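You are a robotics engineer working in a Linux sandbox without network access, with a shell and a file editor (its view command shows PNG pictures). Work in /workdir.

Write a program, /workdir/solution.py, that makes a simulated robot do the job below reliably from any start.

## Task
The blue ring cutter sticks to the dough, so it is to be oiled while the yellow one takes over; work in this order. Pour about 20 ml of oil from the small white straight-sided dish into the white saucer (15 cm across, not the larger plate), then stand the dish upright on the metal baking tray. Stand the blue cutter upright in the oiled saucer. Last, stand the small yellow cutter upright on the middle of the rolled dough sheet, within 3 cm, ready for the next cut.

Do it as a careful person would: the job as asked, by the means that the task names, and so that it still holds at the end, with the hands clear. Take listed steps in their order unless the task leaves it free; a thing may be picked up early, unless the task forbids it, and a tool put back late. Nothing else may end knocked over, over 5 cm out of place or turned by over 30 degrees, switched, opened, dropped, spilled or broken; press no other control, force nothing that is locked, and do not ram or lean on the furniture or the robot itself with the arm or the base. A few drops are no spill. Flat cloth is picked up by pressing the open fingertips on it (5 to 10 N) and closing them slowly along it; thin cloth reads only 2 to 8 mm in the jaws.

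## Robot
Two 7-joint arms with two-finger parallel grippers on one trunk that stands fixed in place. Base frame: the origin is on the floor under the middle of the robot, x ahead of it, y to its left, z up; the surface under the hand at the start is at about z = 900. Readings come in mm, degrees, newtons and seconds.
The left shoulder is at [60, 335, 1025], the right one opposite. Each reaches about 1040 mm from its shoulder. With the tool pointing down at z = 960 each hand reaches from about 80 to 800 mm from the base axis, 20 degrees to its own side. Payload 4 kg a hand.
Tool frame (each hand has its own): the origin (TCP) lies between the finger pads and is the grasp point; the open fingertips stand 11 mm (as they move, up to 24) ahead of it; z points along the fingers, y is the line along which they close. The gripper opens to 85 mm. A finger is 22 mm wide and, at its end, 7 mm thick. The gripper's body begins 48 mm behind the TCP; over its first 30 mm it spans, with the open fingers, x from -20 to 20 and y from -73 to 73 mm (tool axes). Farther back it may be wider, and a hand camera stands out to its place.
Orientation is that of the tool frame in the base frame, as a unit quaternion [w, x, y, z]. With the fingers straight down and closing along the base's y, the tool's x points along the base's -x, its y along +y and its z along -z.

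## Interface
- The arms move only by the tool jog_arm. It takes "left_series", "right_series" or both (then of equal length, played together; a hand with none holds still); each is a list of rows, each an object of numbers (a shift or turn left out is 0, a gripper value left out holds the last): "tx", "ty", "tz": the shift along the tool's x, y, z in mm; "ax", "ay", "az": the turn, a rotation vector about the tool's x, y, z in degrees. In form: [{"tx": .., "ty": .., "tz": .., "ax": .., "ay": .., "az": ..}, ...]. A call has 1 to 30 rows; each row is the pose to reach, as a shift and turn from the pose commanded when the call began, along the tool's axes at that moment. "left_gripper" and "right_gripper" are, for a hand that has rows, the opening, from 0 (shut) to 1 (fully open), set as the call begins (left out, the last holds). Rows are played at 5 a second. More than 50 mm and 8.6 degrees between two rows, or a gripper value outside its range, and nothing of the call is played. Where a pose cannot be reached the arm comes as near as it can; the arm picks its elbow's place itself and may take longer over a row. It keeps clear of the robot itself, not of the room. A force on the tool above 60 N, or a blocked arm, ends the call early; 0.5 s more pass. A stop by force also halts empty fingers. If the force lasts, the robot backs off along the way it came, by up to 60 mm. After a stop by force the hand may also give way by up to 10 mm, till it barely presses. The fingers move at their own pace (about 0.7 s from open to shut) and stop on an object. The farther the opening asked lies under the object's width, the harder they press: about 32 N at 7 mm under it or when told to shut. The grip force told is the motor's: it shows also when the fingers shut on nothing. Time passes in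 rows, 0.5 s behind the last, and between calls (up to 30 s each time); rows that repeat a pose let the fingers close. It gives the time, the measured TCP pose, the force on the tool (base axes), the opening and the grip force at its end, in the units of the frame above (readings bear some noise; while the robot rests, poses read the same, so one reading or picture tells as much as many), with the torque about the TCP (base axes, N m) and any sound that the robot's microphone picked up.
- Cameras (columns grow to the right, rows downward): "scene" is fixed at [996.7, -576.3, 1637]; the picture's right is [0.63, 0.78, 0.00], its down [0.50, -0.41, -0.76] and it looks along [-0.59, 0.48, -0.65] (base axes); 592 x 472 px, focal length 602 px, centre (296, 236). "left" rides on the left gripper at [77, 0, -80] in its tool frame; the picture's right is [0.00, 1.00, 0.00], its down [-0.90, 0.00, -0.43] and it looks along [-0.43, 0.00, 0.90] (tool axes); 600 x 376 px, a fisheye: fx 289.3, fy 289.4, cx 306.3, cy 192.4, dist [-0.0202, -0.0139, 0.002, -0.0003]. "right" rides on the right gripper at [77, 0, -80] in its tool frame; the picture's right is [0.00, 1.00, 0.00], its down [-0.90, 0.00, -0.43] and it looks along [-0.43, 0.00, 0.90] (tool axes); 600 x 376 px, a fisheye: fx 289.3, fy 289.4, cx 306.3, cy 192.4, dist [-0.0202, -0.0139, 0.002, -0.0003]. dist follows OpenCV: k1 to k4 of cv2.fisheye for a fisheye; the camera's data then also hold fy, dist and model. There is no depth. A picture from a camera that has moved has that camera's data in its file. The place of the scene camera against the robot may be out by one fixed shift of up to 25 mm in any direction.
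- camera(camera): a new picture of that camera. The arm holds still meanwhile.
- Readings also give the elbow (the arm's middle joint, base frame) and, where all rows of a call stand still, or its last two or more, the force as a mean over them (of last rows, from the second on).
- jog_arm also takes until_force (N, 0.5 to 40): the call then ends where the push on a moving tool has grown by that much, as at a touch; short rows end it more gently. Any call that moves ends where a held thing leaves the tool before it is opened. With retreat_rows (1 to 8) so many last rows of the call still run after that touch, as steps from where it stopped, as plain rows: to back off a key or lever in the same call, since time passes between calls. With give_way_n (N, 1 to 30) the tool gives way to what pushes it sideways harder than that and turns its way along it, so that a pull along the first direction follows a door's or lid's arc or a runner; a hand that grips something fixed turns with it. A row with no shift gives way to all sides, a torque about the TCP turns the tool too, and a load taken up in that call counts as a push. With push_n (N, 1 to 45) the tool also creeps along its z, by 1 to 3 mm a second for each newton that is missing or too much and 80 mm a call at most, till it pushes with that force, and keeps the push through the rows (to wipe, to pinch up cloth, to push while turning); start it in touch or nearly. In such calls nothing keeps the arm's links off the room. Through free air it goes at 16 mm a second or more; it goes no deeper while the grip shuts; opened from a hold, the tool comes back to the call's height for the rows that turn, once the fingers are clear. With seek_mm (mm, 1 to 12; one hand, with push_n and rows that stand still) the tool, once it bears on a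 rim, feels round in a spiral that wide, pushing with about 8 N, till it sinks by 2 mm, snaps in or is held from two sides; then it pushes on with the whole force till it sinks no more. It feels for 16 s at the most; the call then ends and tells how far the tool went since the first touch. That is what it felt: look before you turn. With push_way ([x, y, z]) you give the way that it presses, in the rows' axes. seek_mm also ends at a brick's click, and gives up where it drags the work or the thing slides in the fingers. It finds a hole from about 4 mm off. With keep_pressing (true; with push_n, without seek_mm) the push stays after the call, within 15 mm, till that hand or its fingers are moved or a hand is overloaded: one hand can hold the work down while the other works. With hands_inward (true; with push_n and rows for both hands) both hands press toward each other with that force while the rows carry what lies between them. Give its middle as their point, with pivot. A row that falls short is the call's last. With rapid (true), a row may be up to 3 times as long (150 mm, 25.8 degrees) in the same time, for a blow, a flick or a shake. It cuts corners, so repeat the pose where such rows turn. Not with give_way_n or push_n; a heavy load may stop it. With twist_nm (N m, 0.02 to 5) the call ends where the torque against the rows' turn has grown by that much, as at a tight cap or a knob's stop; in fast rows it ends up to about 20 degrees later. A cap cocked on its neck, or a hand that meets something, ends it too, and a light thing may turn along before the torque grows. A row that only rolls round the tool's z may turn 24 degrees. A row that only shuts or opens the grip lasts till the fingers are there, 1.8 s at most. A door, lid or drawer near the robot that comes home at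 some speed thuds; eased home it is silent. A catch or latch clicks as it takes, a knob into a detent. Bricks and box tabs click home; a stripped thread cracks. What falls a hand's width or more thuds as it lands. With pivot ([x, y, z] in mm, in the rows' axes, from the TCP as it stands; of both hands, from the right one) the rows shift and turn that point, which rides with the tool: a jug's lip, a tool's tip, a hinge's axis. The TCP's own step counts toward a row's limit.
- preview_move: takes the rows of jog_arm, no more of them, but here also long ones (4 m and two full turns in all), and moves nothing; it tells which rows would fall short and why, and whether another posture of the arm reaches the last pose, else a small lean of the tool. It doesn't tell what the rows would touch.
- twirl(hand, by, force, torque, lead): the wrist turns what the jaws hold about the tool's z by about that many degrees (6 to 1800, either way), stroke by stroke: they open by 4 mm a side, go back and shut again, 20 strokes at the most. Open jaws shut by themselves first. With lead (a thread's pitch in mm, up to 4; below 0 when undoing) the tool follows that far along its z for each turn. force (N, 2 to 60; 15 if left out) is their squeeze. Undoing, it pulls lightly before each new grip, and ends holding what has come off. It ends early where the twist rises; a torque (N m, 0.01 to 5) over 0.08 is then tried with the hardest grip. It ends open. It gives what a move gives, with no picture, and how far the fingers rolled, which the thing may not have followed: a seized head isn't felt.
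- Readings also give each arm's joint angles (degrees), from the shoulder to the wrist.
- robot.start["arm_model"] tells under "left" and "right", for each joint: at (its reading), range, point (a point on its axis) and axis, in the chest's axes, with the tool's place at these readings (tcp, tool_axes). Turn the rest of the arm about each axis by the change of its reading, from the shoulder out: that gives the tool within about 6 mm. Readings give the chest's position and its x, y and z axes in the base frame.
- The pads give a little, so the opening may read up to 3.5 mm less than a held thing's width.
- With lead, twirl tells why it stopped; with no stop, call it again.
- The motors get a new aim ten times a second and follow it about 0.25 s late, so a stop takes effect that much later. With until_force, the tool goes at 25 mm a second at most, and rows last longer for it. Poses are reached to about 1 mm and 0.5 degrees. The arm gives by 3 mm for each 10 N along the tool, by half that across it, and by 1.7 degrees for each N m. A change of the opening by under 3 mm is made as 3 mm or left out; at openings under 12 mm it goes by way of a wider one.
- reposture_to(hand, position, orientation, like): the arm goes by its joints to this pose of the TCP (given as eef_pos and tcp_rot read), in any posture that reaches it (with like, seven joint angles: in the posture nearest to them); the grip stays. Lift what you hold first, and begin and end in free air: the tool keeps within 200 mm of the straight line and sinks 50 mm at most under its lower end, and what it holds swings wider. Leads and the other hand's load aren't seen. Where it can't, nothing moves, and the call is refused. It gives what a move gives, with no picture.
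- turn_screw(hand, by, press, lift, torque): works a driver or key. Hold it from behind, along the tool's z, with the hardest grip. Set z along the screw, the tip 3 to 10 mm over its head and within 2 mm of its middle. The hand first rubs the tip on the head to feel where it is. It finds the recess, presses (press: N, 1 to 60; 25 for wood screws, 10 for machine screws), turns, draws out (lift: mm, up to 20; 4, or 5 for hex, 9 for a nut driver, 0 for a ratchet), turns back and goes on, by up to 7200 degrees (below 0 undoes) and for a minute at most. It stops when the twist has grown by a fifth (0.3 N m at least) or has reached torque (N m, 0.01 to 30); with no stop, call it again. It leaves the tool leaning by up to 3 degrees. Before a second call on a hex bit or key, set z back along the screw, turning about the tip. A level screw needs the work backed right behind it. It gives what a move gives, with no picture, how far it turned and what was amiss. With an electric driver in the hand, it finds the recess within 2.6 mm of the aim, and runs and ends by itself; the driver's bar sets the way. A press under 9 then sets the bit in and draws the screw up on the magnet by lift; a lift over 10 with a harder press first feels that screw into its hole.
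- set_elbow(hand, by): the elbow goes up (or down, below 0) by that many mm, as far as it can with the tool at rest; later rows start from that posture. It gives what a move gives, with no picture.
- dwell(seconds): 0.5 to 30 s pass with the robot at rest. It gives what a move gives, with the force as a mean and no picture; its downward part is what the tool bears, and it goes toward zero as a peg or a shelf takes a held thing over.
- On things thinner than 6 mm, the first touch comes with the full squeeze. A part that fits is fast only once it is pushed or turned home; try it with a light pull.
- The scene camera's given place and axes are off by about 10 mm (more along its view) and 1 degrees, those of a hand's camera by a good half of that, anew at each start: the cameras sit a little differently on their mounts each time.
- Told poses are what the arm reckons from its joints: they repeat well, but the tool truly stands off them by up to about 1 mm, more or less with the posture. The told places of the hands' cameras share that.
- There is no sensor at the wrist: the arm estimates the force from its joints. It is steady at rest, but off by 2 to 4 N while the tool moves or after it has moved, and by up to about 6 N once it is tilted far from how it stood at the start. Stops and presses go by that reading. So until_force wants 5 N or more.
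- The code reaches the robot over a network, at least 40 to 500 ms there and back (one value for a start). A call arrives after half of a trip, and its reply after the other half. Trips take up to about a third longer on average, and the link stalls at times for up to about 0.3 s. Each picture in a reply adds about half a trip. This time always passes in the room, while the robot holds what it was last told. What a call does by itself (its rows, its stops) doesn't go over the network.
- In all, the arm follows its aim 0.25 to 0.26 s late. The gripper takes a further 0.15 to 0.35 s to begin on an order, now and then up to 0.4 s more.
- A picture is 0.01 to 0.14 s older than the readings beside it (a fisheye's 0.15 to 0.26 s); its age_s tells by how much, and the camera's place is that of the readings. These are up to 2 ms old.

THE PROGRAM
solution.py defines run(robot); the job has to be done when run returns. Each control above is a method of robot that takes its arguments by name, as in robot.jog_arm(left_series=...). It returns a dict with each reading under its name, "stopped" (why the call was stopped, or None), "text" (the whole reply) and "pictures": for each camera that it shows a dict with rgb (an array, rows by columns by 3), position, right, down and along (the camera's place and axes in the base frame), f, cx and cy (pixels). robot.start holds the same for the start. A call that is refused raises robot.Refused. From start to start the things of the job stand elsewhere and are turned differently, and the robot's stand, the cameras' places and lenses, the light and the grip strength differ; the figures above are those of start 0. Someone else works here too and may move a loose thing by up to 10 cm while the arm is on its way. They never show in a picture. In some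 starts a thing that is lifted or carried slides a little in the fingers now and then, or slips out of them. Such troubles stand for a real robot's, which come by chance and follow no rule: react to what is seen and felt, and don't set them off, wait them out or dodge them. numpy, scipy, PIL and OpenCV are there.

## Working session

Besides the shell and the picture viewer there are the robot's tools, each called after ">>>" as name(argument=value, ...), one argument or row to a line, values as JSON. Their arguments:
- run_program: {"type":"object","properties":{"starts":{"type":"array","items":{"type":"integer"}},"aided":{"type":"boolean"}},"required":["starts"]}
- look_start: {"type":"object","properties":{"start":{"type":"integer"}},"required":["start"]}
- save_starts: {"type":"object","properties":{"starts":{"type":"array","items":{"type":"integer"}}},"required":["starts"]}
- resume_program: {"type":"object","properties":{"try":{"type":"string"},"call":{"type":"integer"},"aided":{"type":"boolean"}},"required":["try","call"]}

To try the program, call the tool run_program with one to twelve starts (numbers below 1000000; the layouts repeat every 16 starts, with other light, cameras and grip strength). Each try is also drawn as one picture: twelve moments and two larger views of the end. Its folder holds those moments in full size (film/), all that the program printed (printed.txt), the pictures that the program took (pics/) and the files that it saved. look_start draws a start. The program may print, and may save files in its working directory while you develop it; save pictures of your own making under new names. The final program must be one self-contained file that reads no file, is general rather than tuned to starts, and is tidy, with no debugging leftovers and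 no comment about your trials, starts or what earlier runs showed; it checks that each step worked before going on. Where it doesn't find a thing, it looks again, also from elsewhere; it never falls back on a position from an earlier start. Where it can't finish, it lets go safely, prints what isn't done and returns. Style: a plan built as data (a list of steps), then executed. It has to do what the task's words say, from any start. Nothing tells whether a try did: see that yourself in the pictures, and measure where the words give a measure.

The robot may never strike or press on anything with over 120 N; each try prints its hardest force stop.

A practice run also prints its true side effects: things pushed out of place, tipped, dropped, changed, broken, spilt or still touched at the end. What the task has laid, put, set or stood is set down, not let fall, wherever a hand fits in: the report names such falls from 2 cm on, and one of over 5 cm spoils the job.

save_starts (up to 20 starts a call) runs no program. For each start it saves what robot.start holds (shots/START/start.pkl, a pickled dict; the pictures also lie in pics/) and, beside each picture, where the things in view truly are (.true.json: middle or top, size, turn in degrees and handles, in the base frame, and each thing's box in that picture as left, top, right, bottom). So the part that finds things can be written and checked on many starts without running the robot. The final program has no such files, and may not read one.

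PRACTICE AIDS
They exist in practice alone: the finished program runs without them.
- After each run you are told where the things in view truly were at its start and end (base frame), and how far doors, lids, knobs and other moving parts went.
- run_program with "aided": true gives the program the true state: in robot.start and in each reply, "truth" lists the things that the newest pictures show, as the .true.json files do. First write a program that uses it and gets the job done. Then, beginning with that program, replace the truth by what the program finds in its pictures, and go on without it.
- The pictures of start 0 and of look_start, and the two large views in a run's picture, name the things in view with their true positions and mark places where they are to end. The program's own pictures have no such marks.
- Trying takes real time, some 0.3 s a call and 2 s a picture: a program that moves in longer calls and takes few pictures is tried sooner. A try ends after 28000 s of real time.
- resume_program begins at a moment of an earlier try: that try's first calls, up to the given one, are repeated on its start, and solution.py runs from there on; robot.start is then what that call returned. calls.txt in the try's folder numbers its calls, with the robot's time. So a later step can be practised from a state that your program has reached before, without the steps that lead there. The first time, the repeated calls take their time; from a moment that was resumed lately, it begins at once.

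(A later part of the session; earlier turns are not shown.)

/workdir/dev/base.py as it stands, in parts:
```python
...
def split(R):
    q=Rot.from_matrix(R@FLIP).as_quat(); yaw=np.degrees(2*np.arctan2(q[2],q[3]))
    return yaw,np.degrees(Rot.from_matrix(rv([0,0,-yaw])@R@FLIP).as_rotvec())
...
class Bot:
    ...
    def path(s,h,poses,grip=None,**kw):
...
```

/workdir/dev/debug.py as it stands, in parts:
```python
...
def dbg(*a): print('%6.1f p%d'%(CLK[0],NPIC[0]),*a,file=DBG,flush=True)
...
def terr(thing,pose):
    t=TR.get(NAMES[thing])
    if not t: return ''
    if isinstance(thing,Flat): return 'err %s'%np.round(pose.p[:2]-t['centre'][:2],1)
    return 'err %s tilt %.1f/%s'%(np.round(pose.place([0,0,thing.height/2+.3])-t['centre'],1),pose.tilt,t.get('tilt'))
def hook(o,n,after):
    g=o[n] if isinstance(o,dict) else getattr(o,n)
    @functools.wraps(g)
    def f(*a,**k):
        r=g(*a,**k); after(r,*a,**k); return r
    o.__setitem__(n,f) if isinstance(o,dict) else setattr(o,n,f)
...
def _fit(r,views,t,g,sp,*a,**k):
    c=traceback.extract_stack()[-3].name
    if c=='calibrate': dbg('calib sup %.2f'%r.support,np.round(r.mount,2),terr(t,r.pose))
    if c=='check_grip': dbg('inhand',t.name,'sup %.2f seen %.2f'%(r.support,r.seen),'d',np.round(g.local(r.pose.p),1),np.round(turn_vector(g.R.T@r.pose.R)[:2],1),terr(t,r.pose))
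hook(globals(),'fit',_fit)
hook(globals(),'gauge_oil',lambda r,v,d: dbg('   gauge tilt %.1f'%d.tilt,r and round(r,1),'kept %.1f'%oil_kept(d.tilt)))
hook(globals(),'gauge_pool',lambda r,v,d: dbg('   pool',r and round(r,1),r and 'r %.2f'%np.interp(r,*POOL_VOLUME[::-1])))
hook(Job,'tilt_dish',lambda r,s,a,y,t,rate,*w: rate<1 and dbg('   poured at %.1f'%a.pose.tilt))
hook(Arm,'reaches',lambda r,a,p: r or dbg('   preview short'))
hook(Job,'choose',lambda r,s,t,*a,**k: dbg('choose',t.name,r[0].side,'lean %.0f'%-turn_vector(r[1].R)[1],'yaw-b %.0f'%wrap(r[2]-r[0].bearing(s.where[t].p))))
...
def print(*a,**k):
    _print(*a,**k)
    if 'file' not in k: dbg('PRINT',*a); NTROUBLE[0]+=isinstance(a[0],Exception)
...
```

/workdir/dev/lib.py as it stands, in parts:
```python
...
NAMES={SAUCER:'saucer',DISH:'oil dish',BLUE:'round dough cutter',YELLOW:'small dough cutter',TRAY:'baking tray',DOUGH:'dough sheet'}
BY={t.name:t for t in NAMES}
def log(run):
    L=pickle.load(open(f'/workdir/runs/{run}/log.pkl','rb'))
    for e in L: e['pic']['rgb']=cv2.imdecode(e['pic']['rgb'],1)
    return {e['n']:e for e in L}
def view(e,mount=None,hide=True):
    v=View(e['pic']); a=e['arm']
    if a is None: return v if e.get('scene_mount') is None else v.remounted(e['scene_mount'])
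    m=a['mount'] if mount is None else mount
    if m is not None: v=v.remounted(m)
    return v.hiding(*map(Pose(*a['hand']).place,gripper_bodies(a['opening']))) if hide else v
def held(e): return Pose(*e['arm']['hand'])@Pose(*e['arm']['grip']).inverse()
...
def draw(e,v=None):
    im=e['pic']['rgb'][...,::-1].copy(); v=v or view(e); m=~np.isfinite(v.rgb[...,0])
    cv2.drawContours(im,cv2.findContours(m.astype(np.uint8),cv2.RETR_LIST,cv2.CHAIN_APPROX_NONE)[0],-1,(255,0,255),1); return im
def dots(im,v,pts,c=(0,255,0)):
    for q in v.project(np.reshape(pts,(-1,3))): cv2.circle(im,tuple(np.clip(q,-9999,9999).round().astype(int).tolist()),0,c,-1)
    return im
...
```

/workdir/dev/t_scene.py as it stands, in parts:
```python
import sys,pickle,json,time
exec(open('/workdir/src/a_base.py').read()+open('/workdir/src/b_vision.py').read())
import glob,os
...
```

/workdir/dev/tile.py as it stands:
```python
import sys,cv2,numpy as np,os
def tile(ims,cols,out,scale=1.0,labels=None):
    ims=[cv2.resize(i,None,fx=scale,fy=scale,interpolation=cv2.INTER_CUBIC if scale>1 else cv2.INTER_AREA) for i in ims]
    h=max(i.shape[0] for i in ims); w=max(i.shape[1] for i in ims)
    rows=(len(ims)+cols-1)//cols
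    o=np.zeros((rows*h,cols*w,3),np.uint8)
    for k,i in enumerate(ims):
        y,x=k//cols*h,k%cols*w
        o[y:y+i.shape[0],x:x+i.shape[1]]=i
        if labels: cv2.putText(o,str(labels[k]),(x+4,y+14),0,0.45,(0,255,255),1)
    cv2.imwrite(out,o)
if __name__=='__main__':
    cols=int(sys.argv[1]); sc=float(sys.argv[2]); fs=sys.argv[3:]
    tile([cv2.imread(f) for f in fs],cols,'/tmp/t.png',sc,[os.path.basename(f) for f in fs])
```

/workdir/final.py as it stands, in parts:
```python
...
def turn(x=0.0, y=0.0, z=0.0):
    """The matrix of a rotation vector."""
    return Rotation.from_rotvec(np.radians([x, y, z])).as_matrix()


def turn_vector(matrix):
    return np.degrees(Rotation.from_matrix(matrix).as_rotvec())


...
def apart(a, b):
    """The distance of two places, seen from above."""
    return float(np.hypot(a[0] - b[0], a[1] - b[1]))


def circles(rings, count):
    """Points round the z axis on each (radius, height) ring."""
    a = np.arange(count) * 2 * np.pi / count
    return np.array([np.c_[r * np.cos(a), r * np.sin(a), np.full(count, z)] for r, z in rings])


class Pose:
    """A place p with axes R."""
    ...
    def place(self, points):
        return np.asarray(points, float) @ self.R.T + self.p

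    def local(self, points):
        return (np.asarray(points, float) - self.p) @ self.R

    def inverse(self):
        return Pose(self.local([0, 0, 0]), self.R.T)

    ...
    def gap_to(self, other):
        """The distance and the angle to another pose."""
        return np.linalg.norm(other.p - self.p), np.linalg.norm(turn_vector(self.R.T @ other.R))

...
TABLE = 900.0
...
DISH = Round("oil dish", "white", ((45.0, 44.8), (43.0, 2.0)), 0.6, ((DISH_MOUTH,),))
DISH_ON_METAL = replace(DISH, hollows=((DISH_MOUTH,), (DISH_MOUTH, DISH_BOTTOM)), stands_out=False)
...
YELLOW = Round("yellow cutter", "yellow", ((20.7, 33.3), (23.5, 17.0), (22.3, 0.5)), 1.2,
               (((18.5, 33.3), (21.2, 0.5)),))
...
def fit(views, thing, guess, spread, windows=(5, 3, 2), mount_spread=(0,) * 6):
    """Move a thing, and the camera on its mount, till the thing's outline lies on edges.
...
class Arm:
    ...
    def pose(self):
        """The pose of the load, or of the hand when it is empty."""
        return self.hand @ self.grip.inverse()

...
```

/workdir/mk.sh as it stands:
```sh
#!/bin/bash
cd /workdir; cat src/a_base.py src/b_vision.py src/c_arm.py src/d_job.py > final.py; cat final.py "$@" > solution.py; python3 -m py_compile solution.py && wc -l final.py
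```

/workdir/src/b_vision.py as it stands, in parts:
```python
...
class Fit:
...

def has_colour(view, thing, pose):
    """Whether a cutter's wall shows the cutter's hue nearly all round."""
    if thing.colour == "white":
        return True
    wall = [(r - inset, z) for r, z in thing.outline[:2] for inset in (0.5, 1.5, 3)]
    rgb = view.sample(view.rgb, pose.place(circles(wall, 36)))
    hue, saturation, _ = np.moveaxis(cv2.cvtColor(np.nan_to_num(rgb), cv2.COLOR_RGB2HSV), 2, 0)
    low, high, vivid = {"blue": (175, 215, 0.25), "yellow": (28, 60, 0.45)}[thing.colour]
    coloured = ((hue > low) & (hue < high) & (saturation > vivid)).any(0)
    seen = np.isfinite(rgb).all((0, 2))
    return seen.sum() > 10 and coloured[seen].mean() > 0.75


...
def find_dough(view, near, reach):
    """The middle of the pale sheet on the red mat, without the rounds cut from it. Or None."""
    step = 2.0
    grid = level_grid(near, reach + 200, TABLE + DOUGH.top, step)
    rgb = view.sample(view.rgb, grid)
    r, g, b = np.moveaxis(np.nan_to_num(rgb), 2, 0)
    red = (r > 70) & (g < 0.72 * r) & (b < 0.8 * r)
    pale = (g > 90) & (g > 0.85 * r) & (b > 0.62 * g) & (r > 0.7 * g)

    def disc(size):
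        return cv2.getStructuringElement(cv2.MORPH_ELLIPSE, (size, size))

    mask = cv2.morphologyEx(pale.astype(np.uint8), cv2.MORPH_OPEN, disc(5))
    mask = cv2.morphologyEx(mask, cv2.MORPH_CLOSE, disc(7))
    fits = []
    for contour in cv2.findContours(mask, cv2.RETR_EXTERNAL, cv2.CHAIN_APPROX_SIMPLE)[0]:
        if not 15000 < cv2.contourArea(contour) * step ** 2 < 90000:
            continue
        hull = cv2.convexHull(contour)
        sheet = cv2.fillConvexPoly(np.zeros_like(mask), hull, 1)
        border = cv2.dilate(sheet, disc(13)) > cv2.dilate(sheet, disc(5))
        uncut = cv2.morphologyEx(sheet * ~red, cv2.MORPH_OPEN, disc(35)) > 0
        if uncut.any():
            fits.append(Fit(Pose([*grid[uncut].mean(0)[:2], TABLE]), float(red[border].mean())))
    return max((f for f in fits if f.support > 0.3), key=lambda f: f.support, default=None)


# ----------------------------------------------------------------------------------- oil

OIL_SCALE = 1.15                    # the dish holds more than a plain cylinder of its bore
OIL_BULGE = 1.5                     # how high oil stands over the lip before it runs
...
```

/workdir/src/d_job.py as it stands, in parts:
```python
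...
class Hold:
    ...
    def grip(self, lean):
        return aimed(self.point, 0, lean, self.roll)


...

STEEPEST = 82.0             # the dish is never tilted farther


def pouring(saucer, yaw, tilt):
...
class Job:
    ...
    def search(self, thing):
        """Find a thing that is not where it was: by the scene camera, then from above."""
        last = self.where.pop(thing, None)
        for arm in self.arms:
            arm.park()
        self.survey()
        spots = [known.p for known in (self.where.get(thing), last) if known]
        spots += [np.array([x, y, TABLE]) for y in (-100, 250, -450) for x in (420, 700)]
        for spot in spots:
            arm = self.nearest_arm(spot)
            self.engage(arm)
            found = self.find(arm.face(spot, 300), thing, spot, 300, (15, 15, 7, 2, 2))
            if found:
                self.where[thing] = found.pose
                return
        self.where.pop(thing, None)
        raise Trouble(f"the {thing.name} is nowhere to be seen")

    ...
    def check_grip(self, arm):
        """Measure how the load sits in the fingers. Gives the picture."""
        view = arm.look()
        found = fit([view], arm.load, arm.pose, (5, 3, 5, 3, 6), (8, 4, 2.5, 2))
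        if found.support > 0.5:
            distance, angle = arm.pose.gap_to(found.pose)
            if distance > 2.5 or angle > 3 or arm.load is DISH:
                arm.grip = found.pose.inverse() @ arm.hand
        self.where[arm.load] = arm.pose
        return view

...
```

View /tmp/t.png

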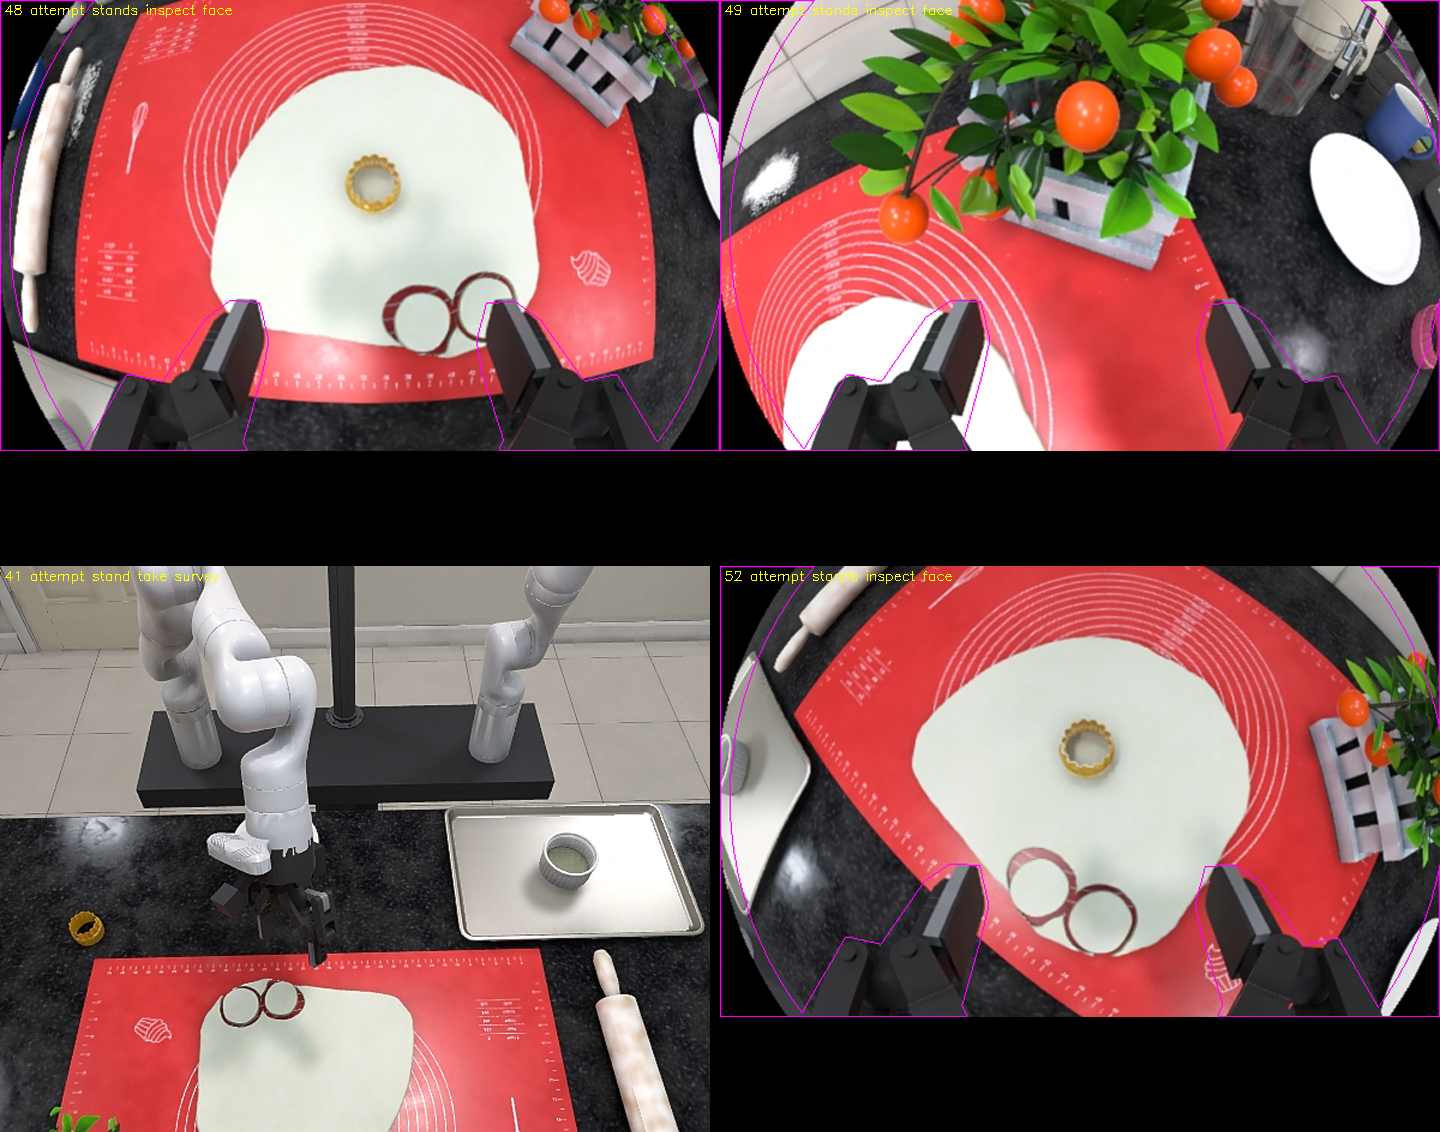

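```bash
cd /workdir; python3 - <<'E'
import sys; sys.path.insert(0,'dev'); from sub import sub
sub('src/b_vision.py',
('''    low, high, vivid = {"blue": (175, 215, 0.25), "yellow": (28, 60, 0.45)}[thing.colour]
    coloured = ((hue > low) & (hue < high) & (saturation > vivid)).any(0)
''','''    low, high = {"blue": (175, 215), "yellow": (28, 60)}[thing.colour]
    coloured = ((hue > low) & (hue < high) & (saturation > 0.22)).any(0)
'''),
(("    fits = []\n    for contour in","\n\n# ----------------------------------------------------------------------------------- oil"),
'''    outlines = cv2.findContours(mask, cv2.RETR_EXTERNAL, cv2.CHAIN_APPROX_SIMPLE)[0]
    for outline in sorted(outlines, key=cv2.contourArea, reverse=True):
        sheet = cv2.fillConvexPoly(np.zeros_like(mask), cv2.convexHull(outline), 1)
        border = cv2.dilate(sheet, disc(13)) > cv2.dilate(sheet, disc(5))
        uncut = cv2.morphologyEx(sheet * ~red, cv2.MORPH_OPEN, disc(35)) > 0
        if uncut.sum() * step ** 2 < 20000 or sheet.sum() * step ** 2 > 100000:
            continue
        middle = grid[uncut].mean(0)
        if red[border].mean() > 0.3 and apart(middle, near) < reach:
            return Fit(Pose([*middle[:2], TABLE]), float(red[border].mean()))
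    return None
'''))
sub('src/d_job.py',
('''        spots += [np.array([x, y, TABLE]) for y in (-100, 250, -450) for x in (420, 700)]
''','''        spots += [np.array([x, y, TABLE]) for x, y in LOOKOUTS]
'''),
('''STEEPEST = 82.0             # the dish is never tilted farther
''','''STEEPEST = 82.0             # the dish is never tilted farther
LOOKOUTS = (430, -80), (670, -100), (450, -430), (430, 270)     # together they show the worktop
'''))
E
for s in 0 2 3 4 5 6 9 11 7 8 1 10; do echo == $s; grep -h "inhand" runs/015_start$s/debug.txt | python3 -c "
import sys,re,numpy as np
for l in sys.stdin:
    m=re.search(r'd \[(.*?)\] \[(.*?)\]',l); d=np.array(m[1].split(),float); a=np.array(m[2].split(),float); sup=float(re.search(r'sup (\S+)',l)[1])
    if np.linalg.norm(d)>2.5 or np.linalg.norm(a)>2.5 or sup<0.7: print(l.rstrip()[:150])
"; done
```

```text
== 0
 124.5 p22 inhand oil dish sup 0.69 seen 0.56 d [-1.9  0.9 -1.2] [0.3 0.2] err [-1.4 -0.1 -0.2] tilt 0.8/0
 127.3 p23 inhand oil dish sup 0.69 seen 0.56 d [ 0.2  0.1 -0.1] [ 0.1 -0. ] err [-1.7 -0.8  0.6] tilt 0.2/1
 179.9 p33 inhand blue cutter sup 1.00 seen 0.71 d [ 1.  -0.2  2.6] [-4.6  0.1] err [ 2.6  1.6 -0.5] tilt 4.6/6
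 242.2 p44 inhand yellow cutter sup 0.78 seen 0.80 d [-6.8 -1.8 -6.9] [-0.6  6.1] err [  0.2  -1.5 -15.4] tilt 6.1/10
== 2
  98.8 p16 inhand oil dish sup 0.69 seen 0.56 d [0.4 0.2 0.3] [-0.  -0.1] err [ 1.  -1.3 -0.9] tilt 35.9/36
 118.5 p18 inhand oil dish sup 0.90 seen 0.58 d [-0.3 -0.1 -4.1] [0.1 1.2] err [ 1.  -0.9 -1. ] tilt 46.1/47
 184.2 p28 inhand blue cutter sup 0.95 seen 0.69 d [ 0.  -1.2  1.6] [ 4.6 -0.6] err [ 1.9 -2.1 -1.4] tilt 4.6/5
 232.9 p37 inhand yellow cutter sup 0.95 seen 0.38 d [ 0.3 -2.5 -0.3] [-0.2  1.6] err [ 1.6 -2.8 -0.4] tilt 1.6/0
 246.7 p39 inhand yellow cutter sup 0.95 seen 0.38 d [-0.2  1.9  6.5] [0.2 1.8] err [-0.1 -2.2 -1.4] tilt 1.7/1
== 3
 165.8 p27 inhand blue cutter sup 1.00 seen 0.73 d [ 1.6 -1.5 -1.4] [0.5 1.6] err [ 1.3 -0.9 -1. ] tilt 1.7/0
== 4
 118.9 p20 inhand oil dish sup 0.88 seen 0.59 d [ 1.4 -0.8 -4.4] [-0.7 -0.9] err [-0.5  0.9 -0.9] tilt 45.7/46
 212.9 p39 inhand yellow cutter sup 0.98 seen 0.63 d [-0.7  0.3  6.8] [-0.2  0.7] err [0.7 1.1 0.1] tilt 0.7/1
== 5
  71.8 p14 inhand oil dish sup 0.68 seen 0.58 d [ 0.  -0.3 -1.1] [-0. -0.] err [-0.   1.4 -1. ] tilt 22.0/22
 157.1 p29 inhand blue cutter sup 1.00 seen 0.69 d [2.1 0.3 1.2] [-2.6  0.2] err [ 1.6  1.3 -0. ] tilt 2.6/3
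 161.5 p30 inhand blue cutter sup 1.00 seen 0.67 d [1.9 1.  2.2] [-0.7  1.2] err [ 1.4  1.8 -0.6] tilt 1.4/1
== 6
 371.8 p65 inhand yellow cutter sup 0.98 seen 0.67 d [-0.2  0.1  1. ] [3.6 1.3] err [ 0.5 -0.6 -1.1] tilt 3.8/4
 502.3 p92 inhand yellow cutter sup 0.95 seen 0.66 d [-0.2 -0.2  0.7] [2.2 1.9] err [ 0.5 -1.6 -0.4] tilt 2.9/2
 506.1 p93 inhand yellow cutter sup 1.00 seen 0.67 d [-0.3 -0.4 -0.1] [1.9 2.1] err [ 0.8 -1.7 -1.3] tilt 2.8/2
 509.0 p94 inhand yellow cutter sup 1.00 seen 0.67 d [-0.4  0.  -0.1] [2.1 2. ] err [ 0.4 -0.7 -1.4] tilt 2.9/2
 512.2 p95 inhand yellow cutter sup 1.00 seen 0.67 d [-0.1  0.1  0.2] [2.2 2. ] err [ 1.3 -1.1 -0.4] tilt 3.0/2
== 9
  90.0 p16 inhand oil dish sup 0.72 seen 0.56 d [0.7 0.4 3.2] [-1.2  0.7] err [-1.8 -0.5  2.4] tilt 34.9/36
== 11
  93.5 p18 inhand oil dish sup 0.84 seen 0.60 d [ 0.7  0.1 -2.7] [-0.3 -0.9] err [ 1.  -0.3 -1.4] tilt 45.8/46
 138.5 p24 inhand oil dish sup 0.93 seen 0.59 d [-0.6  2.6 -1. ] [0.9 0.1] err [ 0.8 -0.7 -0.4] tilt 0.8/1
 168.5 p30 inhand blue cutter sup 1.00 seen 0.69 d [ 0.1 -1.1  4.2] [5.7 1. ] err [ 2.4 -1.6 -0.9] tilt 5.8/7
 219.6 p41 inhand yellow cutter sup 0.94 seen 0.70 d [ 1.3 -2.3 -1. ] [0.4 2.4] err [ 1.7 -1.8 -0.9] tilt 2.5/0
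== 7
  74.7 p11 inhand oil dish sup 0.93 seen 0.59 d [ 3.   0.2 -0.1] [0. 1.] err [ 1.7  1.5 -0.4] tilt 1.0/0
== 8
== 1
== 10
  70.0 p13 inhand oil dish sup 0.98 seen 0.59 d [-0.1 -1.6 -4.6] [-0.1  0.6] err [-0.7 -1.2 -0.6] tilt 1.0/1
```

```bash
cd /workdir; for s in 0 2 3 4 5 6 9 11; do echo == $s; grep -h "choose\|pool\|poured at\|calib" runs/015_start$s/debug.txt | cut -c1-110 | awk '{$1="";$2="";printf "%s;",$0}'; echo; done
```

```text
== 0
  choose oil dish left lean -0 yaw-b 0;  calib sup 1.00 [-1.22 0.43 3.44 -0.27 0.26 -0.1 ] err [-1.5 -0.1 -0. ] tilt 0.0/0;  choose oil dish left lean -0 yaw-b 0;  poured at 59.6;  pool 18.1 r 43.03;  pool 18.0 r 43.02;  poured at 61.3;  pool 19.4 r 43.72;  pool 19.5 r 43.73;  choose blue cutter right lean 10 yaw-b 0;  calib sup 1.00 [ 0.33 -0.88 4.79 -0.51 0.47 1.09] err [ 0.9 1. -0. ] tilt 0.0/0;  choose yellow cutter left lean 40 yaw-b 0;
== 2
  choose oil dish right lean -0 yaw-b 0;  calib sup 0.99 [-1.56 1.14 -0.38 -0.52 0.62 -0.09] err [ 0.3 -2.2 -0. ] tilt 0.0/0;  choose oil dish right lean -0 yaw-b 0;  poured at 59.8;  pool 17.8 r 42.91;  pool 17.8 r 42.91;  poured at 62.0;  pool 20.0 r 44.01;  pool 19.9 r 43.96;  choose blue cutter right lean -0 yaw-b 0;  choose yellow cutter right lean -15 yaw-b 0;
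== 3
  choose oil dish right lean -0 yaw-b 0;  calib sup 0.98 [ 5.41 -1.76 4. -1.22 -0.48 -0.06] err [-1.9 -0.3 -0. ] tilt 0.0/0;  choose oil dish right lean -0 yaw-b 0;  poured at 60.4;  pool 19.5 r 43.73;  pool 19.4 r 43.72;  choose blue cutter right lean 10 yaw-b 0;  choose yellow cutter right lean 30 yaw-b 40;
== 4
  choose oil dish right lean -0 yaw-b 0;  calib sup 1.00 [-4.16 -2.31 -0.32 -0.21 0.54 -0.45] err [-0.6 0.3 -0. ] tilt 0.0/0;  choose oil dish right lean -0 yaw-b 0;  poured at 60.1;  pool 17.2 r 42.61;  pool 17.2 r 42.60;  poured at 62.7;  pool 19.1 r 43.56;  pool 19.1 r 43.55;  choose blue cutter right lean -0 yaw-b 0;  choose yellow cutter right lean 20 yaw-b 60;
== 5
  choose oil dish right lean -0 yaw-b 0;  calib sup 1.00 [-1.33 -5.14 -2.97 -0.35 0.03 -0.1 ] err [-0.8 0.5 -0. ] tilt 0.0/0;  choose oil dish right lean -0 yaw-b 0;  poured at 60.1;  pool 19.0 r 43.50;  pool 19.0 r 43.49;  poured at 60.9;  pool 20.0 r 44.01;  pool 20.1 r 44.03;  choose blue cutter right lean -0 yaw-b 0;  choose yellow cutter right lean 20 yaw-b 70;
== 6
  choose oil dish right lean -0 yaw-b 0;  calib sup 1.00 [ 7.73 -3.66 -0.59 -0.45 -0.42 -0.15] err [-0.8 -0.7 -0. ] tilt 0.0/0;  choose oil dish right lean -0 yaw-b 0;  poured at 59.1;  pool 16.2 r 42.09;  pool 16.1 r 42.07;  poured at 63.2;  pool 20.2 r 44.10;  pool 20.2 r 44.08;  choose blue cutter right lean 10 yaw-b 0;  choose yellow cutter right lean 30 yaw-b 120;  choose yellow cutter right lean 30 yaw-b 0;  choose yellow cutter right lean 30 yaw-b 0;
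== 9
  choose oil dish left lean -0 yaw-b 0;  calib sup 0.99 [-0.31 -2.08 -0.43 -0.18 0.76 -0.22] err [-1.4 0.9 -0. ] tilt 0.0/0;  choose oil dish left lean -0 yaw-b 0;  poured at 60.1;  pool 17.1 r 42.55;  pool 17.2 r 42.61;  poured at 62.5;  pool 19.1 r 43.53;  pool 19.0 r 43.49;  poured at 63.6;  pool 20.5 r 44.27;  pool 20.6 r 44.29;  choose blue cutter left lean 30 yaw-b 0;  calib sup 1.00 [-3.3 -5.03 -5. -0.64 0.24 -0.44] err [ 0.2 -0.9 -0. ] tilt 0.0/0;  choose yellow cutter right lean 40 yaw-b -40;
== 11
  choose oil dish right lean -0 yaw-b 0;  calib sup 1.00 [ 1.3 -5.98 0.74 -0.32 0.04 -0.27] err [ 0.4 -1.5 -0. ] tilt 0.0/0;  choose oil dish right lean -0 yaw-b 0;  poured at 59.3;  pool 17.6 r 42.82;  pool 17.7 r 42.85;  poured at 60.9;  pool 18.4 r 43.19;  pool 18.5 r 43.24;  poured at 62.6;  pool 21.0 r 44.52;  pool 21.0 r 44.49;  choose blue cutter right lean 20 yaw-b 0;  choose yellow cutter right lean 30 yaw-b 80;
```

```bash
cd /workdir; sed -n '/choose yellow/,$p' runs/015_start0/debug.txt | cut -c1-160;  sed -n '/choose yellow/,$p' runs/015_start2/debug.txt | cut -c1-160; python3 - <<'E'
import sys; sys.path.insert(0,'/workdir/dev')
from lib import *
L=log('015_start0'); M=log('015_start2'); ims=[]
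for e in (L[42],L[43],L[44],L[45],M[37],M[39]):
    v=view(e); im=draw(e); dots(im,v,held(e).place(circles(YELLOW.outline,48))); ims.append(im[100:376,150:450])
    print(e['n'],e['truth']['small dough cutter']['centre'],e['truth']['small dough cutter']['tilt'],np.round(e['arm']['hand'][0]),e['arm']['opening'])
tile(ims,3,'/tmp/t.png',1.6)
E
```

```text
 205.8 p39 choose yellow cutter left lean 40 yaw-b 0
 220.3 p40 find yellow cutter hand [ 381. -464.  900.] sup 1.00 seen 1.01 err [-1.5  0.1 -0.4] tilt 1.7/0
 226.8 p41 find yellow cutter hand [ 380. -464.  899.] sup 1.00 seen 1.01 err [-1.5 -0.3 -0.7] tilt 1.2/0
 229.4 p41 fingers 0 -> 46.0 z 929.9 q [ 63.  58. -15.  48.  20.  35. -10.]
 229.4 p42 inhand yellow cutter sup 1.00 seen 0.75 d [-0.4 -2.1 -1.2] [-0.4  1.5] err [-1.9 -0.  -1.2] tilt 1.5/0
 232.5 p43 inhand yellow cutter sup 1.00 seen 0.74 d [-0.1 -2.2 -0.4] [0.1 1.6] err [-1.7 -0.1 -1. ] tilt 1.6/0
 242.2 p43 carried to [ 795. -111.  940.] yaw-b 0 ease 29 q [ 26.  56. -13.  44.  14.  40.  -6.]
 242.2 p44 inhand yellow cutter sup 0.78 seen 0.80 d [-6.8 -1.8 -6.9] [-0.6  6.1] err [  0.2  -1.5 -15.4] tilt 6.1/10
 244.7 p45 inhand yellow cutter sup 0.82 seen 0.84 d [-0.5 -0.  -2.3] [0.1 1.9] err [  1.5  -1.7 -18.3] tilt 1.9/16
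 252.4 p45 fingers 70 -> 70.3 z 945.7 q [ 27.  55.  -9.  56.  16.  24. -10.]
 257.2 p46 find dough sheet hand [ 792. -110.  900.] sup 0.89 seen 1.00 err [2.6 5.5]
 257.2 p46 find yellow cutter hand [ 796. -111.  910.] sup 1.00 seen 0.93 err [-3.2  0.5  1.6] tilt 0.8/0
 257.2 p46 PRINT the yellow cutter stands 4 mm from the dough sheet's middle, tilted by 1 degrees
 262.8 p47 real 710 s
 216.2 p34 choose yellow cutter right lean -15 yaw-b 0
 222.3 p35 find yellow cutter hand [ 309. -440.  900.] sup 1.00 seen 0.84 err [ 1.  -2.4 -0.1] tilt 0.5/0
 229.7 p36 find yellow cutter hand [ 309. -440.  900.] sup 1.00 seen 0.51 err [ 1.3 -2.5 -0.2] tilt 0.7/0
 232.9 p36 fingers 0 -> 46.4 z 930.5 q [-22.  15.   2. 114.  -0.  65.   1.]
 232.9 p37 inhand yellow cutter sup 0.95 seen 0.38 d [ 0.3 -2.5 -0.3] [-0.2  1.6] err [ 1.6 -2.8 -0.4] tilt 1.6/0
 236.6 p38 inhand yellow cutter sup 0.95 seen 0.38 d [-0.   0.4 -0.6] [ 0.3 -0.1] err [ 1.8 -2.2 -1.1] tilt 0.4/2
 246.7 p38 carried to [ 695. -113.  940.] yaw-b -120 ease 27 q [  16.   51.   10.   43.  -20.   82. -109.]
 246.7 p39 inhand yellow cutter sup 0.95 seen 0.38 d [-0.2  1.9  6.5] [0.2 1.8] err [-0.1 -2.2 -1.4] tilt 1.7/1
 249.8 p40 inhand yellow cutter sup 0.95 seen 0.38 d [ 0.6 -0.1 -0.1] [0.1 0.2] err [-0.3 -3.  -1.7] tilt 0.5/2
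 258.6 p40 fingers 70 -> 70.8 z 932.4 q [  17.   52.   10.   47.  -19.   78. -109.]
 265.6 p41 find dough sheet hand [ 695. -113.  900.] sup 0.90 seen 1.00 err [5.9 3.1]
 265.6 p41 find yellow cutter hand [ 696. -114.  909.] sup 1.00 seen 1.00 err [ 1.  -1.7  0.5] tilt 0.7/0
 265.6 p41 PRINT the yellow cutter stands 2 mm from the dough sheet's middle, tilted by 1 degrees
 271.0 p42 real 771 s
42 [381.0, -465.0, 917.0] 0 [ 381. -465.  930.] 46.0
43 [380.0, -465.0, 957.0] 0 [ 380. -465.  969.] 46.0
44 [789.0, -107.0, 966.0] 10 [ 795. -111.  970.] 45.6
45 [794.0, -109.0, 955.0] 16 [ 799. -112.  960.] 45.6
37 [307.0, -440.0, 917.0] 0 [ 309. -441.  930.] 46.4
39 [697.0, -112.0, 964.0] 1 [ 697. -113.  970.] 46.0
```

View /tmp/t.png

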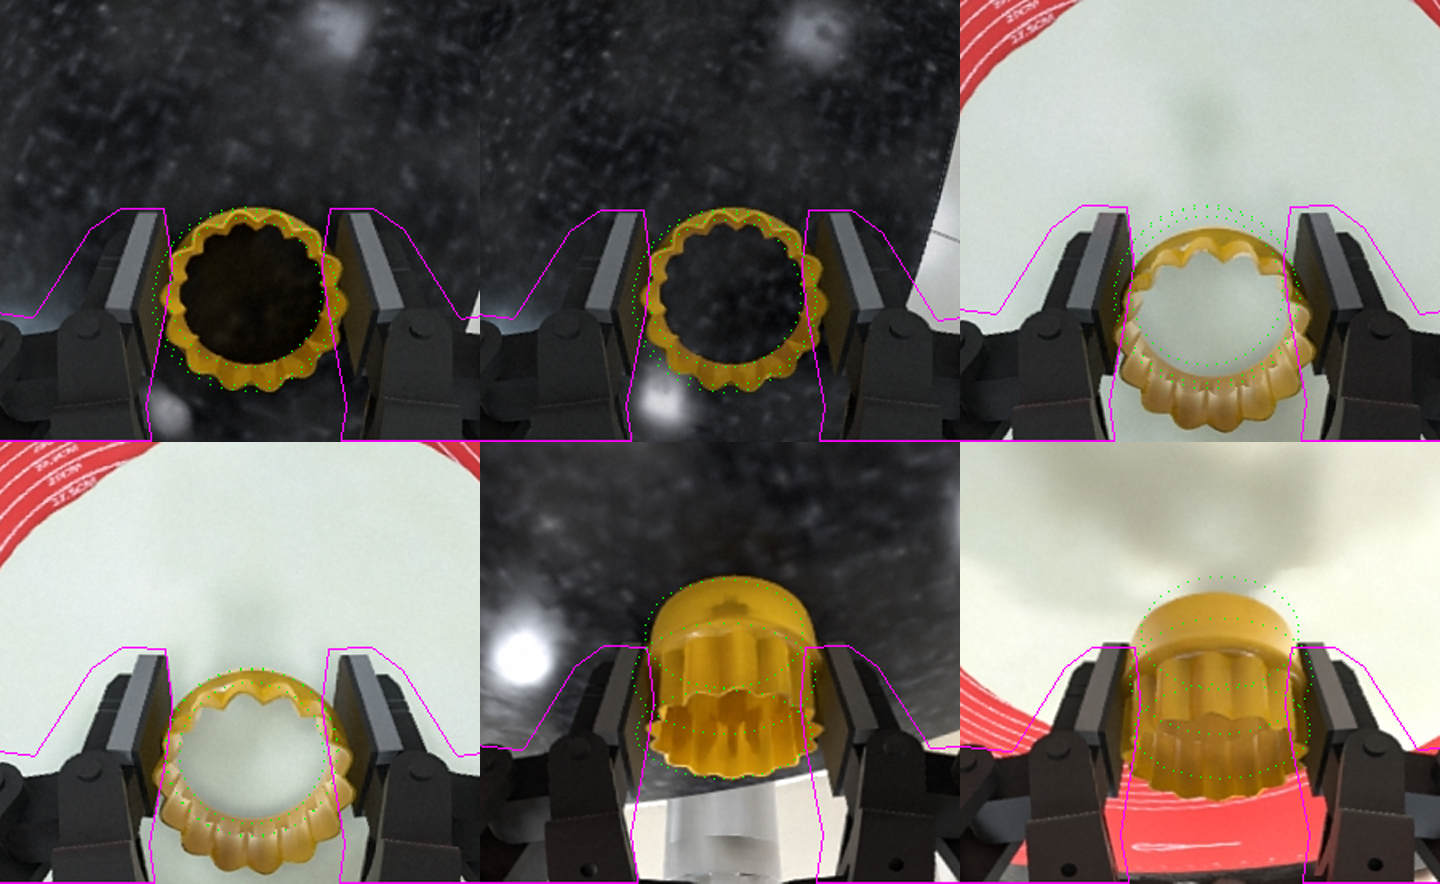

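```bash
cd /workdir; cat > /tmp/a.py <<'E'
import sys,time; sys.path.insert(0,'/workdir/dev')
from lib import *
L=log('015_start0')
for n in (43,44,45):
    e=L[n]; v=view(e); hand=Pose(*e['arm']['hand']); g0=Pose(*L[43]['arm']['grip']); t=e['truth'][NAMES[YELLOW]]
    res=[]; t0=time.time()
    for dx,dz,a in itertools.product((-8,0,8),(-8,0,8),(-12,0,12)):
        g=hand@Pose([dx,0,dz],turn(y=a))@g0.inverse()
        f=fit([v],YELLOW,g,(5,3,5,3,6),(6,4,2.5,2))
        res.append((round(f.support,2),round(f.seen,2),np.round(f.pose.place([0,0,17])-t['centre'],1).tolist(),round(f.pose.tilt,1),(dx,dz,a)))
    print(n,t['tilt'],time.time()-t0)
    for r in sorted(res,reverse=True)[:12]: print('  ',r)
E
python3 /tmp/a.py
```

```text
43 0 0.7531790733337402
   (np.float64(1.0), 0.76, [-1.7, -0.1, -1.2], 2.0, (-8, 0, 12))
   (np.float64(1.0), 0.75, [-1.6, -0.1, -1.1], 1.8, (8, -8, 0))
   (np.float64(1.0), 0.75, [-1.6, -0.1, -1.2], 2.1, (0, -8, 12))
   (np.float64(1.0), 0.75, [-1.7, 0.1, -1.4], 1.1, (-8, -8, -12))
   (np.float64(1.0), 0.75, [-1.7, -0.1, -1.0], 2.0, (0, 0, 12))
   (np.float64(1.0), 0.75, [-1.7, -0.1, -1.2], 1.7, (0, -8, 0))
   (np.float64(1.0), 0.75, [-2.0, 0.1, -0.8], 0.6, (0, 8, -12))
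   (np.float64(1.0), 0.74, [-1.7, -0.0, -0.7], 1.4, (0, 8, 0))
   (np.float64(1.0), 0.74, [-1.7, -0.0, -1.1], 1.5, (-8, 0, 0))
   (np.float64(1.0), 0.74, [-1.7, 0.0, -1.1], 1.1, (0, -8, -12))
   (np.float64(1.0), 0.74, [-1.7, 0.0, -1.2], 1.2, (-8, 0, -12))
   (np.float64(1.0), 0.74, [-1.7, -0.1, -0.6], 1.9, (8, 8, 12))
44 10 0.7078566551208496
   (np.float64(1.0), 0.66, [-1.1, -0.7, -1.2], 8.6, (-8, 8, 0))
   (np.float64(1.0), 0.66, [-1.1, -0.7, -1.4], 8.7, (-8, 0, -12))
   (np.float64(1.0), 0.66, [-1.1, -0.7, -1.6], 8.4, (-8, 0, 0))
   (np.float64(1.0), 0.65, [-1.1, -0.7, -1.0], 8.8, (-8, 8, -12))
   (np.float64(1.0), 0.65, [-1.1, -0.8, -0.8], 8.9, (0, 8, -12))
   (np.float64(1.0), 0.65, [-1.1, -0.8, -0.8], 8.6, (8, 8, 0))
   (np.float64(1.0), 0.65, [-1.1, -0.8, -1.0], 8.6, (0, 8, 0))
   (np.float64(0.82), 0.68, [-0.7, -0.5, -3.9], 7.1, (0, 0, -12))
   (np.float64(0.81), 0.83, [-0.0, -1.4, -19.2], 11.8, (0, 0, 12))
   (np.float64(0.8), 0.83, [-0.1, -1.3, -19.6], 11.9, (-8, 0, 12))
   (np.float64(0.8), 0.83, [-0.1, -1.3, -20.0], 11.7, (-8, -8, 12))
   (np.float64(0.8), 0.82, [0.1, -1.5, -17.5], 7.2, (-8, -8, 0))
45 16 0.6911287307739258
   (np.float64(1.0), 0.65, [-1.4, -0.3, -1.1], 14.9, (0, 8, -12))
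   (np.float64(1.0), 0.65, [-1.4, -0.3, -1.3], 14.7, (0, 8, 0))
   (np.float64(1.0), 0.65, [-1.4, -0.3, -1.4], 14.9, (-8, 8, -12))
   (np.float64(1.0), 0.65, [-1.4, -0.3, -1.5], 14.6, (-8, 8, 0))
   (np.float64(1.0), 0.65, [-1.4, -0.3, -1.7], 14.7, (-8, 0, -12))
   (np.float64(1.0), 0.65, [-1.4, -0.3, -1.8], 14.4, (-8, 0, 0))
   (np.float64(0.81), 0.83, [1.4, -1.7, -19.8], 6.3, (0, -8, 12))
   (np.float64(0.81), 0.83, [1.3, -1.7, -19.8], 6.4, (-8, 0, 12))
   (np.float64(0.81), 0.82, [1.3, -1.6, -19.6], 6.5, (0, 0, 12))
   (np.float64(0.8), 0.83, [1.4, -1.6, -20.3], 6.3, (-8, -8, 12))
   (np.float64(0.8), 0.68, [-2.7, 0.4, 2.5], 2.6, (-8, 8, 12))
   (np.float64(0.79), 0.84, [1.6, -1.7, -18.6], 1.9, (-8, -8, 0))
```

```bash
cd /workdir; python3 - <<'E'
import sys; sys.path.insert(0,'dev'); from sub import sub
sub('src/b_vision.py',
('''def has_colour(''','''def fit_held(view, thing, hand, grip):
    """The best fit of a held thing that may have slid or turned between the fingers."""
    def fit_from(guess):
        return fit([view], thing, guess, (5, 3, 5, 3, 6), (6, 4, 2.5, 2))

    def merit(found):
        distance, angle = found.pose.gap_to(hand @ grip.inverse())
        return found.support - 0.004 * distance - 0.003 * angle

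    best = fit_from(hand @ grip.inverse())
    if merit(best) > 0.93:
        return best
    slides = [Pose([x, 0, z], turn(y=angle))
              for x, z, angle in itertools.product((-8, 0, 8), (-8, 0, 8), (-10, 0, 10))]
    best = max((fit_from(hand @ slide @ grip.inverse()) for slide in slides), key=merit)
    return fit_from(best.pose)


def has_colour('''))
sub('src/d_job.py',("fit([view], arm.load, arm.pose, (5, 3, 5, 3, 6), (8, 4, 2.5, 2))","fit_held(view, arm.load, arm.hand, arm.grip)"))
sub('dev/debug.py',(("    if c=='check_grip': dbg","hook(globals(),'gauge_oil'"),'''hook(globals(),'fit',_fit)
def _held(r,v,t,hand,grip):
    g=hand@grip.inverse(); dbg('inhand',t.name,'sup %.2f seen %.2f'%(r.support,r.seen),'d',np.round(g.local(r.pose.p),1),np.round(turn_vector(g.R.T@r.pose.R)[:2],1),terr(t,r.pose))
hook(globals(),'fit_held',_held)
'''))
E
cat > dev/t_held.py <<'E'
import sys,time; sys.path.insert(0,'/workdir/dev')
from lib import *
rng=np.random.default_rng(0); res={}
for run in sys.argv[1:]:
    for n,e in log(run).items():
        if 'check_grip' not in e['stack'] or not e['arm']['load']: continue
        t=BY[e['arm']['load']]; v=view(e); hand=Pose(*e['arm']['hand']); grip=Pose(*e['arm']['grip']); x=e['truth'][NAMES[t]]
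        if t is DISH and n%2: continue
        ref=None
        for k in range(2):
            a=rng.uniform(0,6.3); g=grip if k==0 else (hand.inverse()@ref).inverse()@Pose(rng.uniform(4,13)*np.array([np.cos(a),0,np.sin(a)]),turn(y=rng.uniform(-12,12)))
            f=fit_held(v,t,hand,g); ref=ref or f.pose
            err=np.linalg.norm(f.pose.place([0,0,t.height/2+.3])-x['centre']); te=abs(f.pose.tilt-x['tilt'])
            res.setdefault((t.name,k),[]).append((err,te,f.pose.gap_to(ref)[1]))
            if err>5 or te>4 or f.pose.gap_to(ref)[1]>4: print(run,n,t.name,k,'err %.1f tilt %.1f/%d sup %.2f gap %s'%(err,f.pose.tilt,x['tilt'],f.support,np.round(f.pose.gap_to(ref),1)))
for k,a in sorted(res.items()): print(k,len(a),'median',np.round(np.median(a,0),1),'p95',np.round(np.percentile(a,95,axis=0),1))
E
(python3 dev/t_held.py 015_start{0,2,3,4,5} > /tmp/h1.txt &); time python3 dev/t_held.py 015_start{6,9,11} 014_start{8,10}; sleep 20; cat /tmp/h1.txt
```

```text
('blue cutter', 0) 24 median [1.9 0.4 0. ] p95 [3.9 1.1 0. ]
('blue cutter', 1) 24 median [1.8 0.5 0.2] p95 [3.9 1.1 0.8]
('oil dish', 0) 31 median [1.3 0.3 0. ] p95 [2.6 1.1 0. ]
('oil dish', 1) 31 median [1.3 0.3 0.3] p95 [2.6 1.1 0.7]
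('yellow cutter', 0) 28 median [1.7 1.  0. ] p95 [3.  1.7 0. ]
('yellow cutter', 1) 28 median [1.8 1.1 0.4] p95 [3.1 2.2 1.5]
015_start0 22 oil dish 0 err 12.5 tilt 3.9/0 sup 0.68 gap [0. 0.]
015_start0 22 oil dish 1 err 12.2 tilt 4.1/0 sup 0.71 gap [0.4 0.5]
015_start2 29 blue cutter 1 err 9.2 tilt 6.1/1 sup 0.84 gap [8.2 6.3]
015_start5 12 oil dish 1 err 12.4 tilt 2.9/1 sup 0.84 gap [11.3  3.5]
('blue cutter', 0) 20 median [2.2 0.4 0. ] p95 [3.7 1.6 0. ]
('blue cutter', 1) 20 median [2.3 0.3 0.4] p95 [4.1 1.8 1.8]
('oil dish', 0) 29 median [1.8 0.4 0. ] p95 [2.9 0.9 0. ]
('oil dish', 1) 29 median [1.8 0.4 0.5] p95 [8.5 1.5 0.8]
('yellow cutter', 0) 20 median [1.9 1.5 0. ] p95 [3.3 1.9 0. ]
('yellow cutter', 1) 20 median [2.1 1.4 0.2] p95 [3.2 1.9 1.6]
real	1m4.179s
user	0m58.598s
sys	0m0.247s
```

```bash
cd /workdir; python3 - <<'E'
import sys; sys.path.insert(0,'/workdir/dev')
from lib import *
ims=[]
for run,n in (('015_start0',22),('015_start5',12),('015_start2',29),('015_start2',16),('015_start5',14),('015_start9',16)):
    e=log(run)[n]; t=BY[e['arm']['load']]; v=view(e); im=draw(e); f=fit_held(v,t,Pose(*e['arm']['hand']),Pose(*e['arm']['grip']))
    dots(im,v,held(e).place(circles(t.outline+t.hollows[0],60))); dots(im,v,f.pose.place(circles(t.outline+t.hollows[0],60)),(0,0,255)); ims.append(im[40:376,60:540])
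    if t is DISH:
        for look in (DISH,DISH_ON_METAL):
            f=fit_held(v,look,Pose(*e['arm']['hand']),Pose(*e['arm']['grip'])); print(run,n,round(f.support,2),round(f.seen,2),np.round(f.pose.place([0,0,23])-e['truth'][NAMES[t]]['centre'],1))
tile(ims,3,'/tmp/t.png',1.1)
E
```

```text
015_start0 22 0.68 0.58 [ -5.5  -1.6 -10.8]
015_start0 22 1.0 0.52 [-2.5 -1.6 -1.4]
015_start5 12 0.79 0.58 [ 0.7  1.3 -0.8]
015_start5 12 0.8 0.53 [ 0.7 -1.4  0.2]
015_start2 16 0.71 0.57 [ 1.1 -1.4 -0.7]
015_start2 16 0.67 0.53 [ 1.2 -1.4 -1.2]
015_start5 14 0.7 0.57 [ 0.   1.3 -0.8]
015_start5 14 0.66 0.53 [0.7 2.1 0.1]
015_start9 16 0.73 0.56 [-2.  -0.6  2.8]
015_start9 16 0.61 0.54 [-3.1  0.4 -2.5]
```

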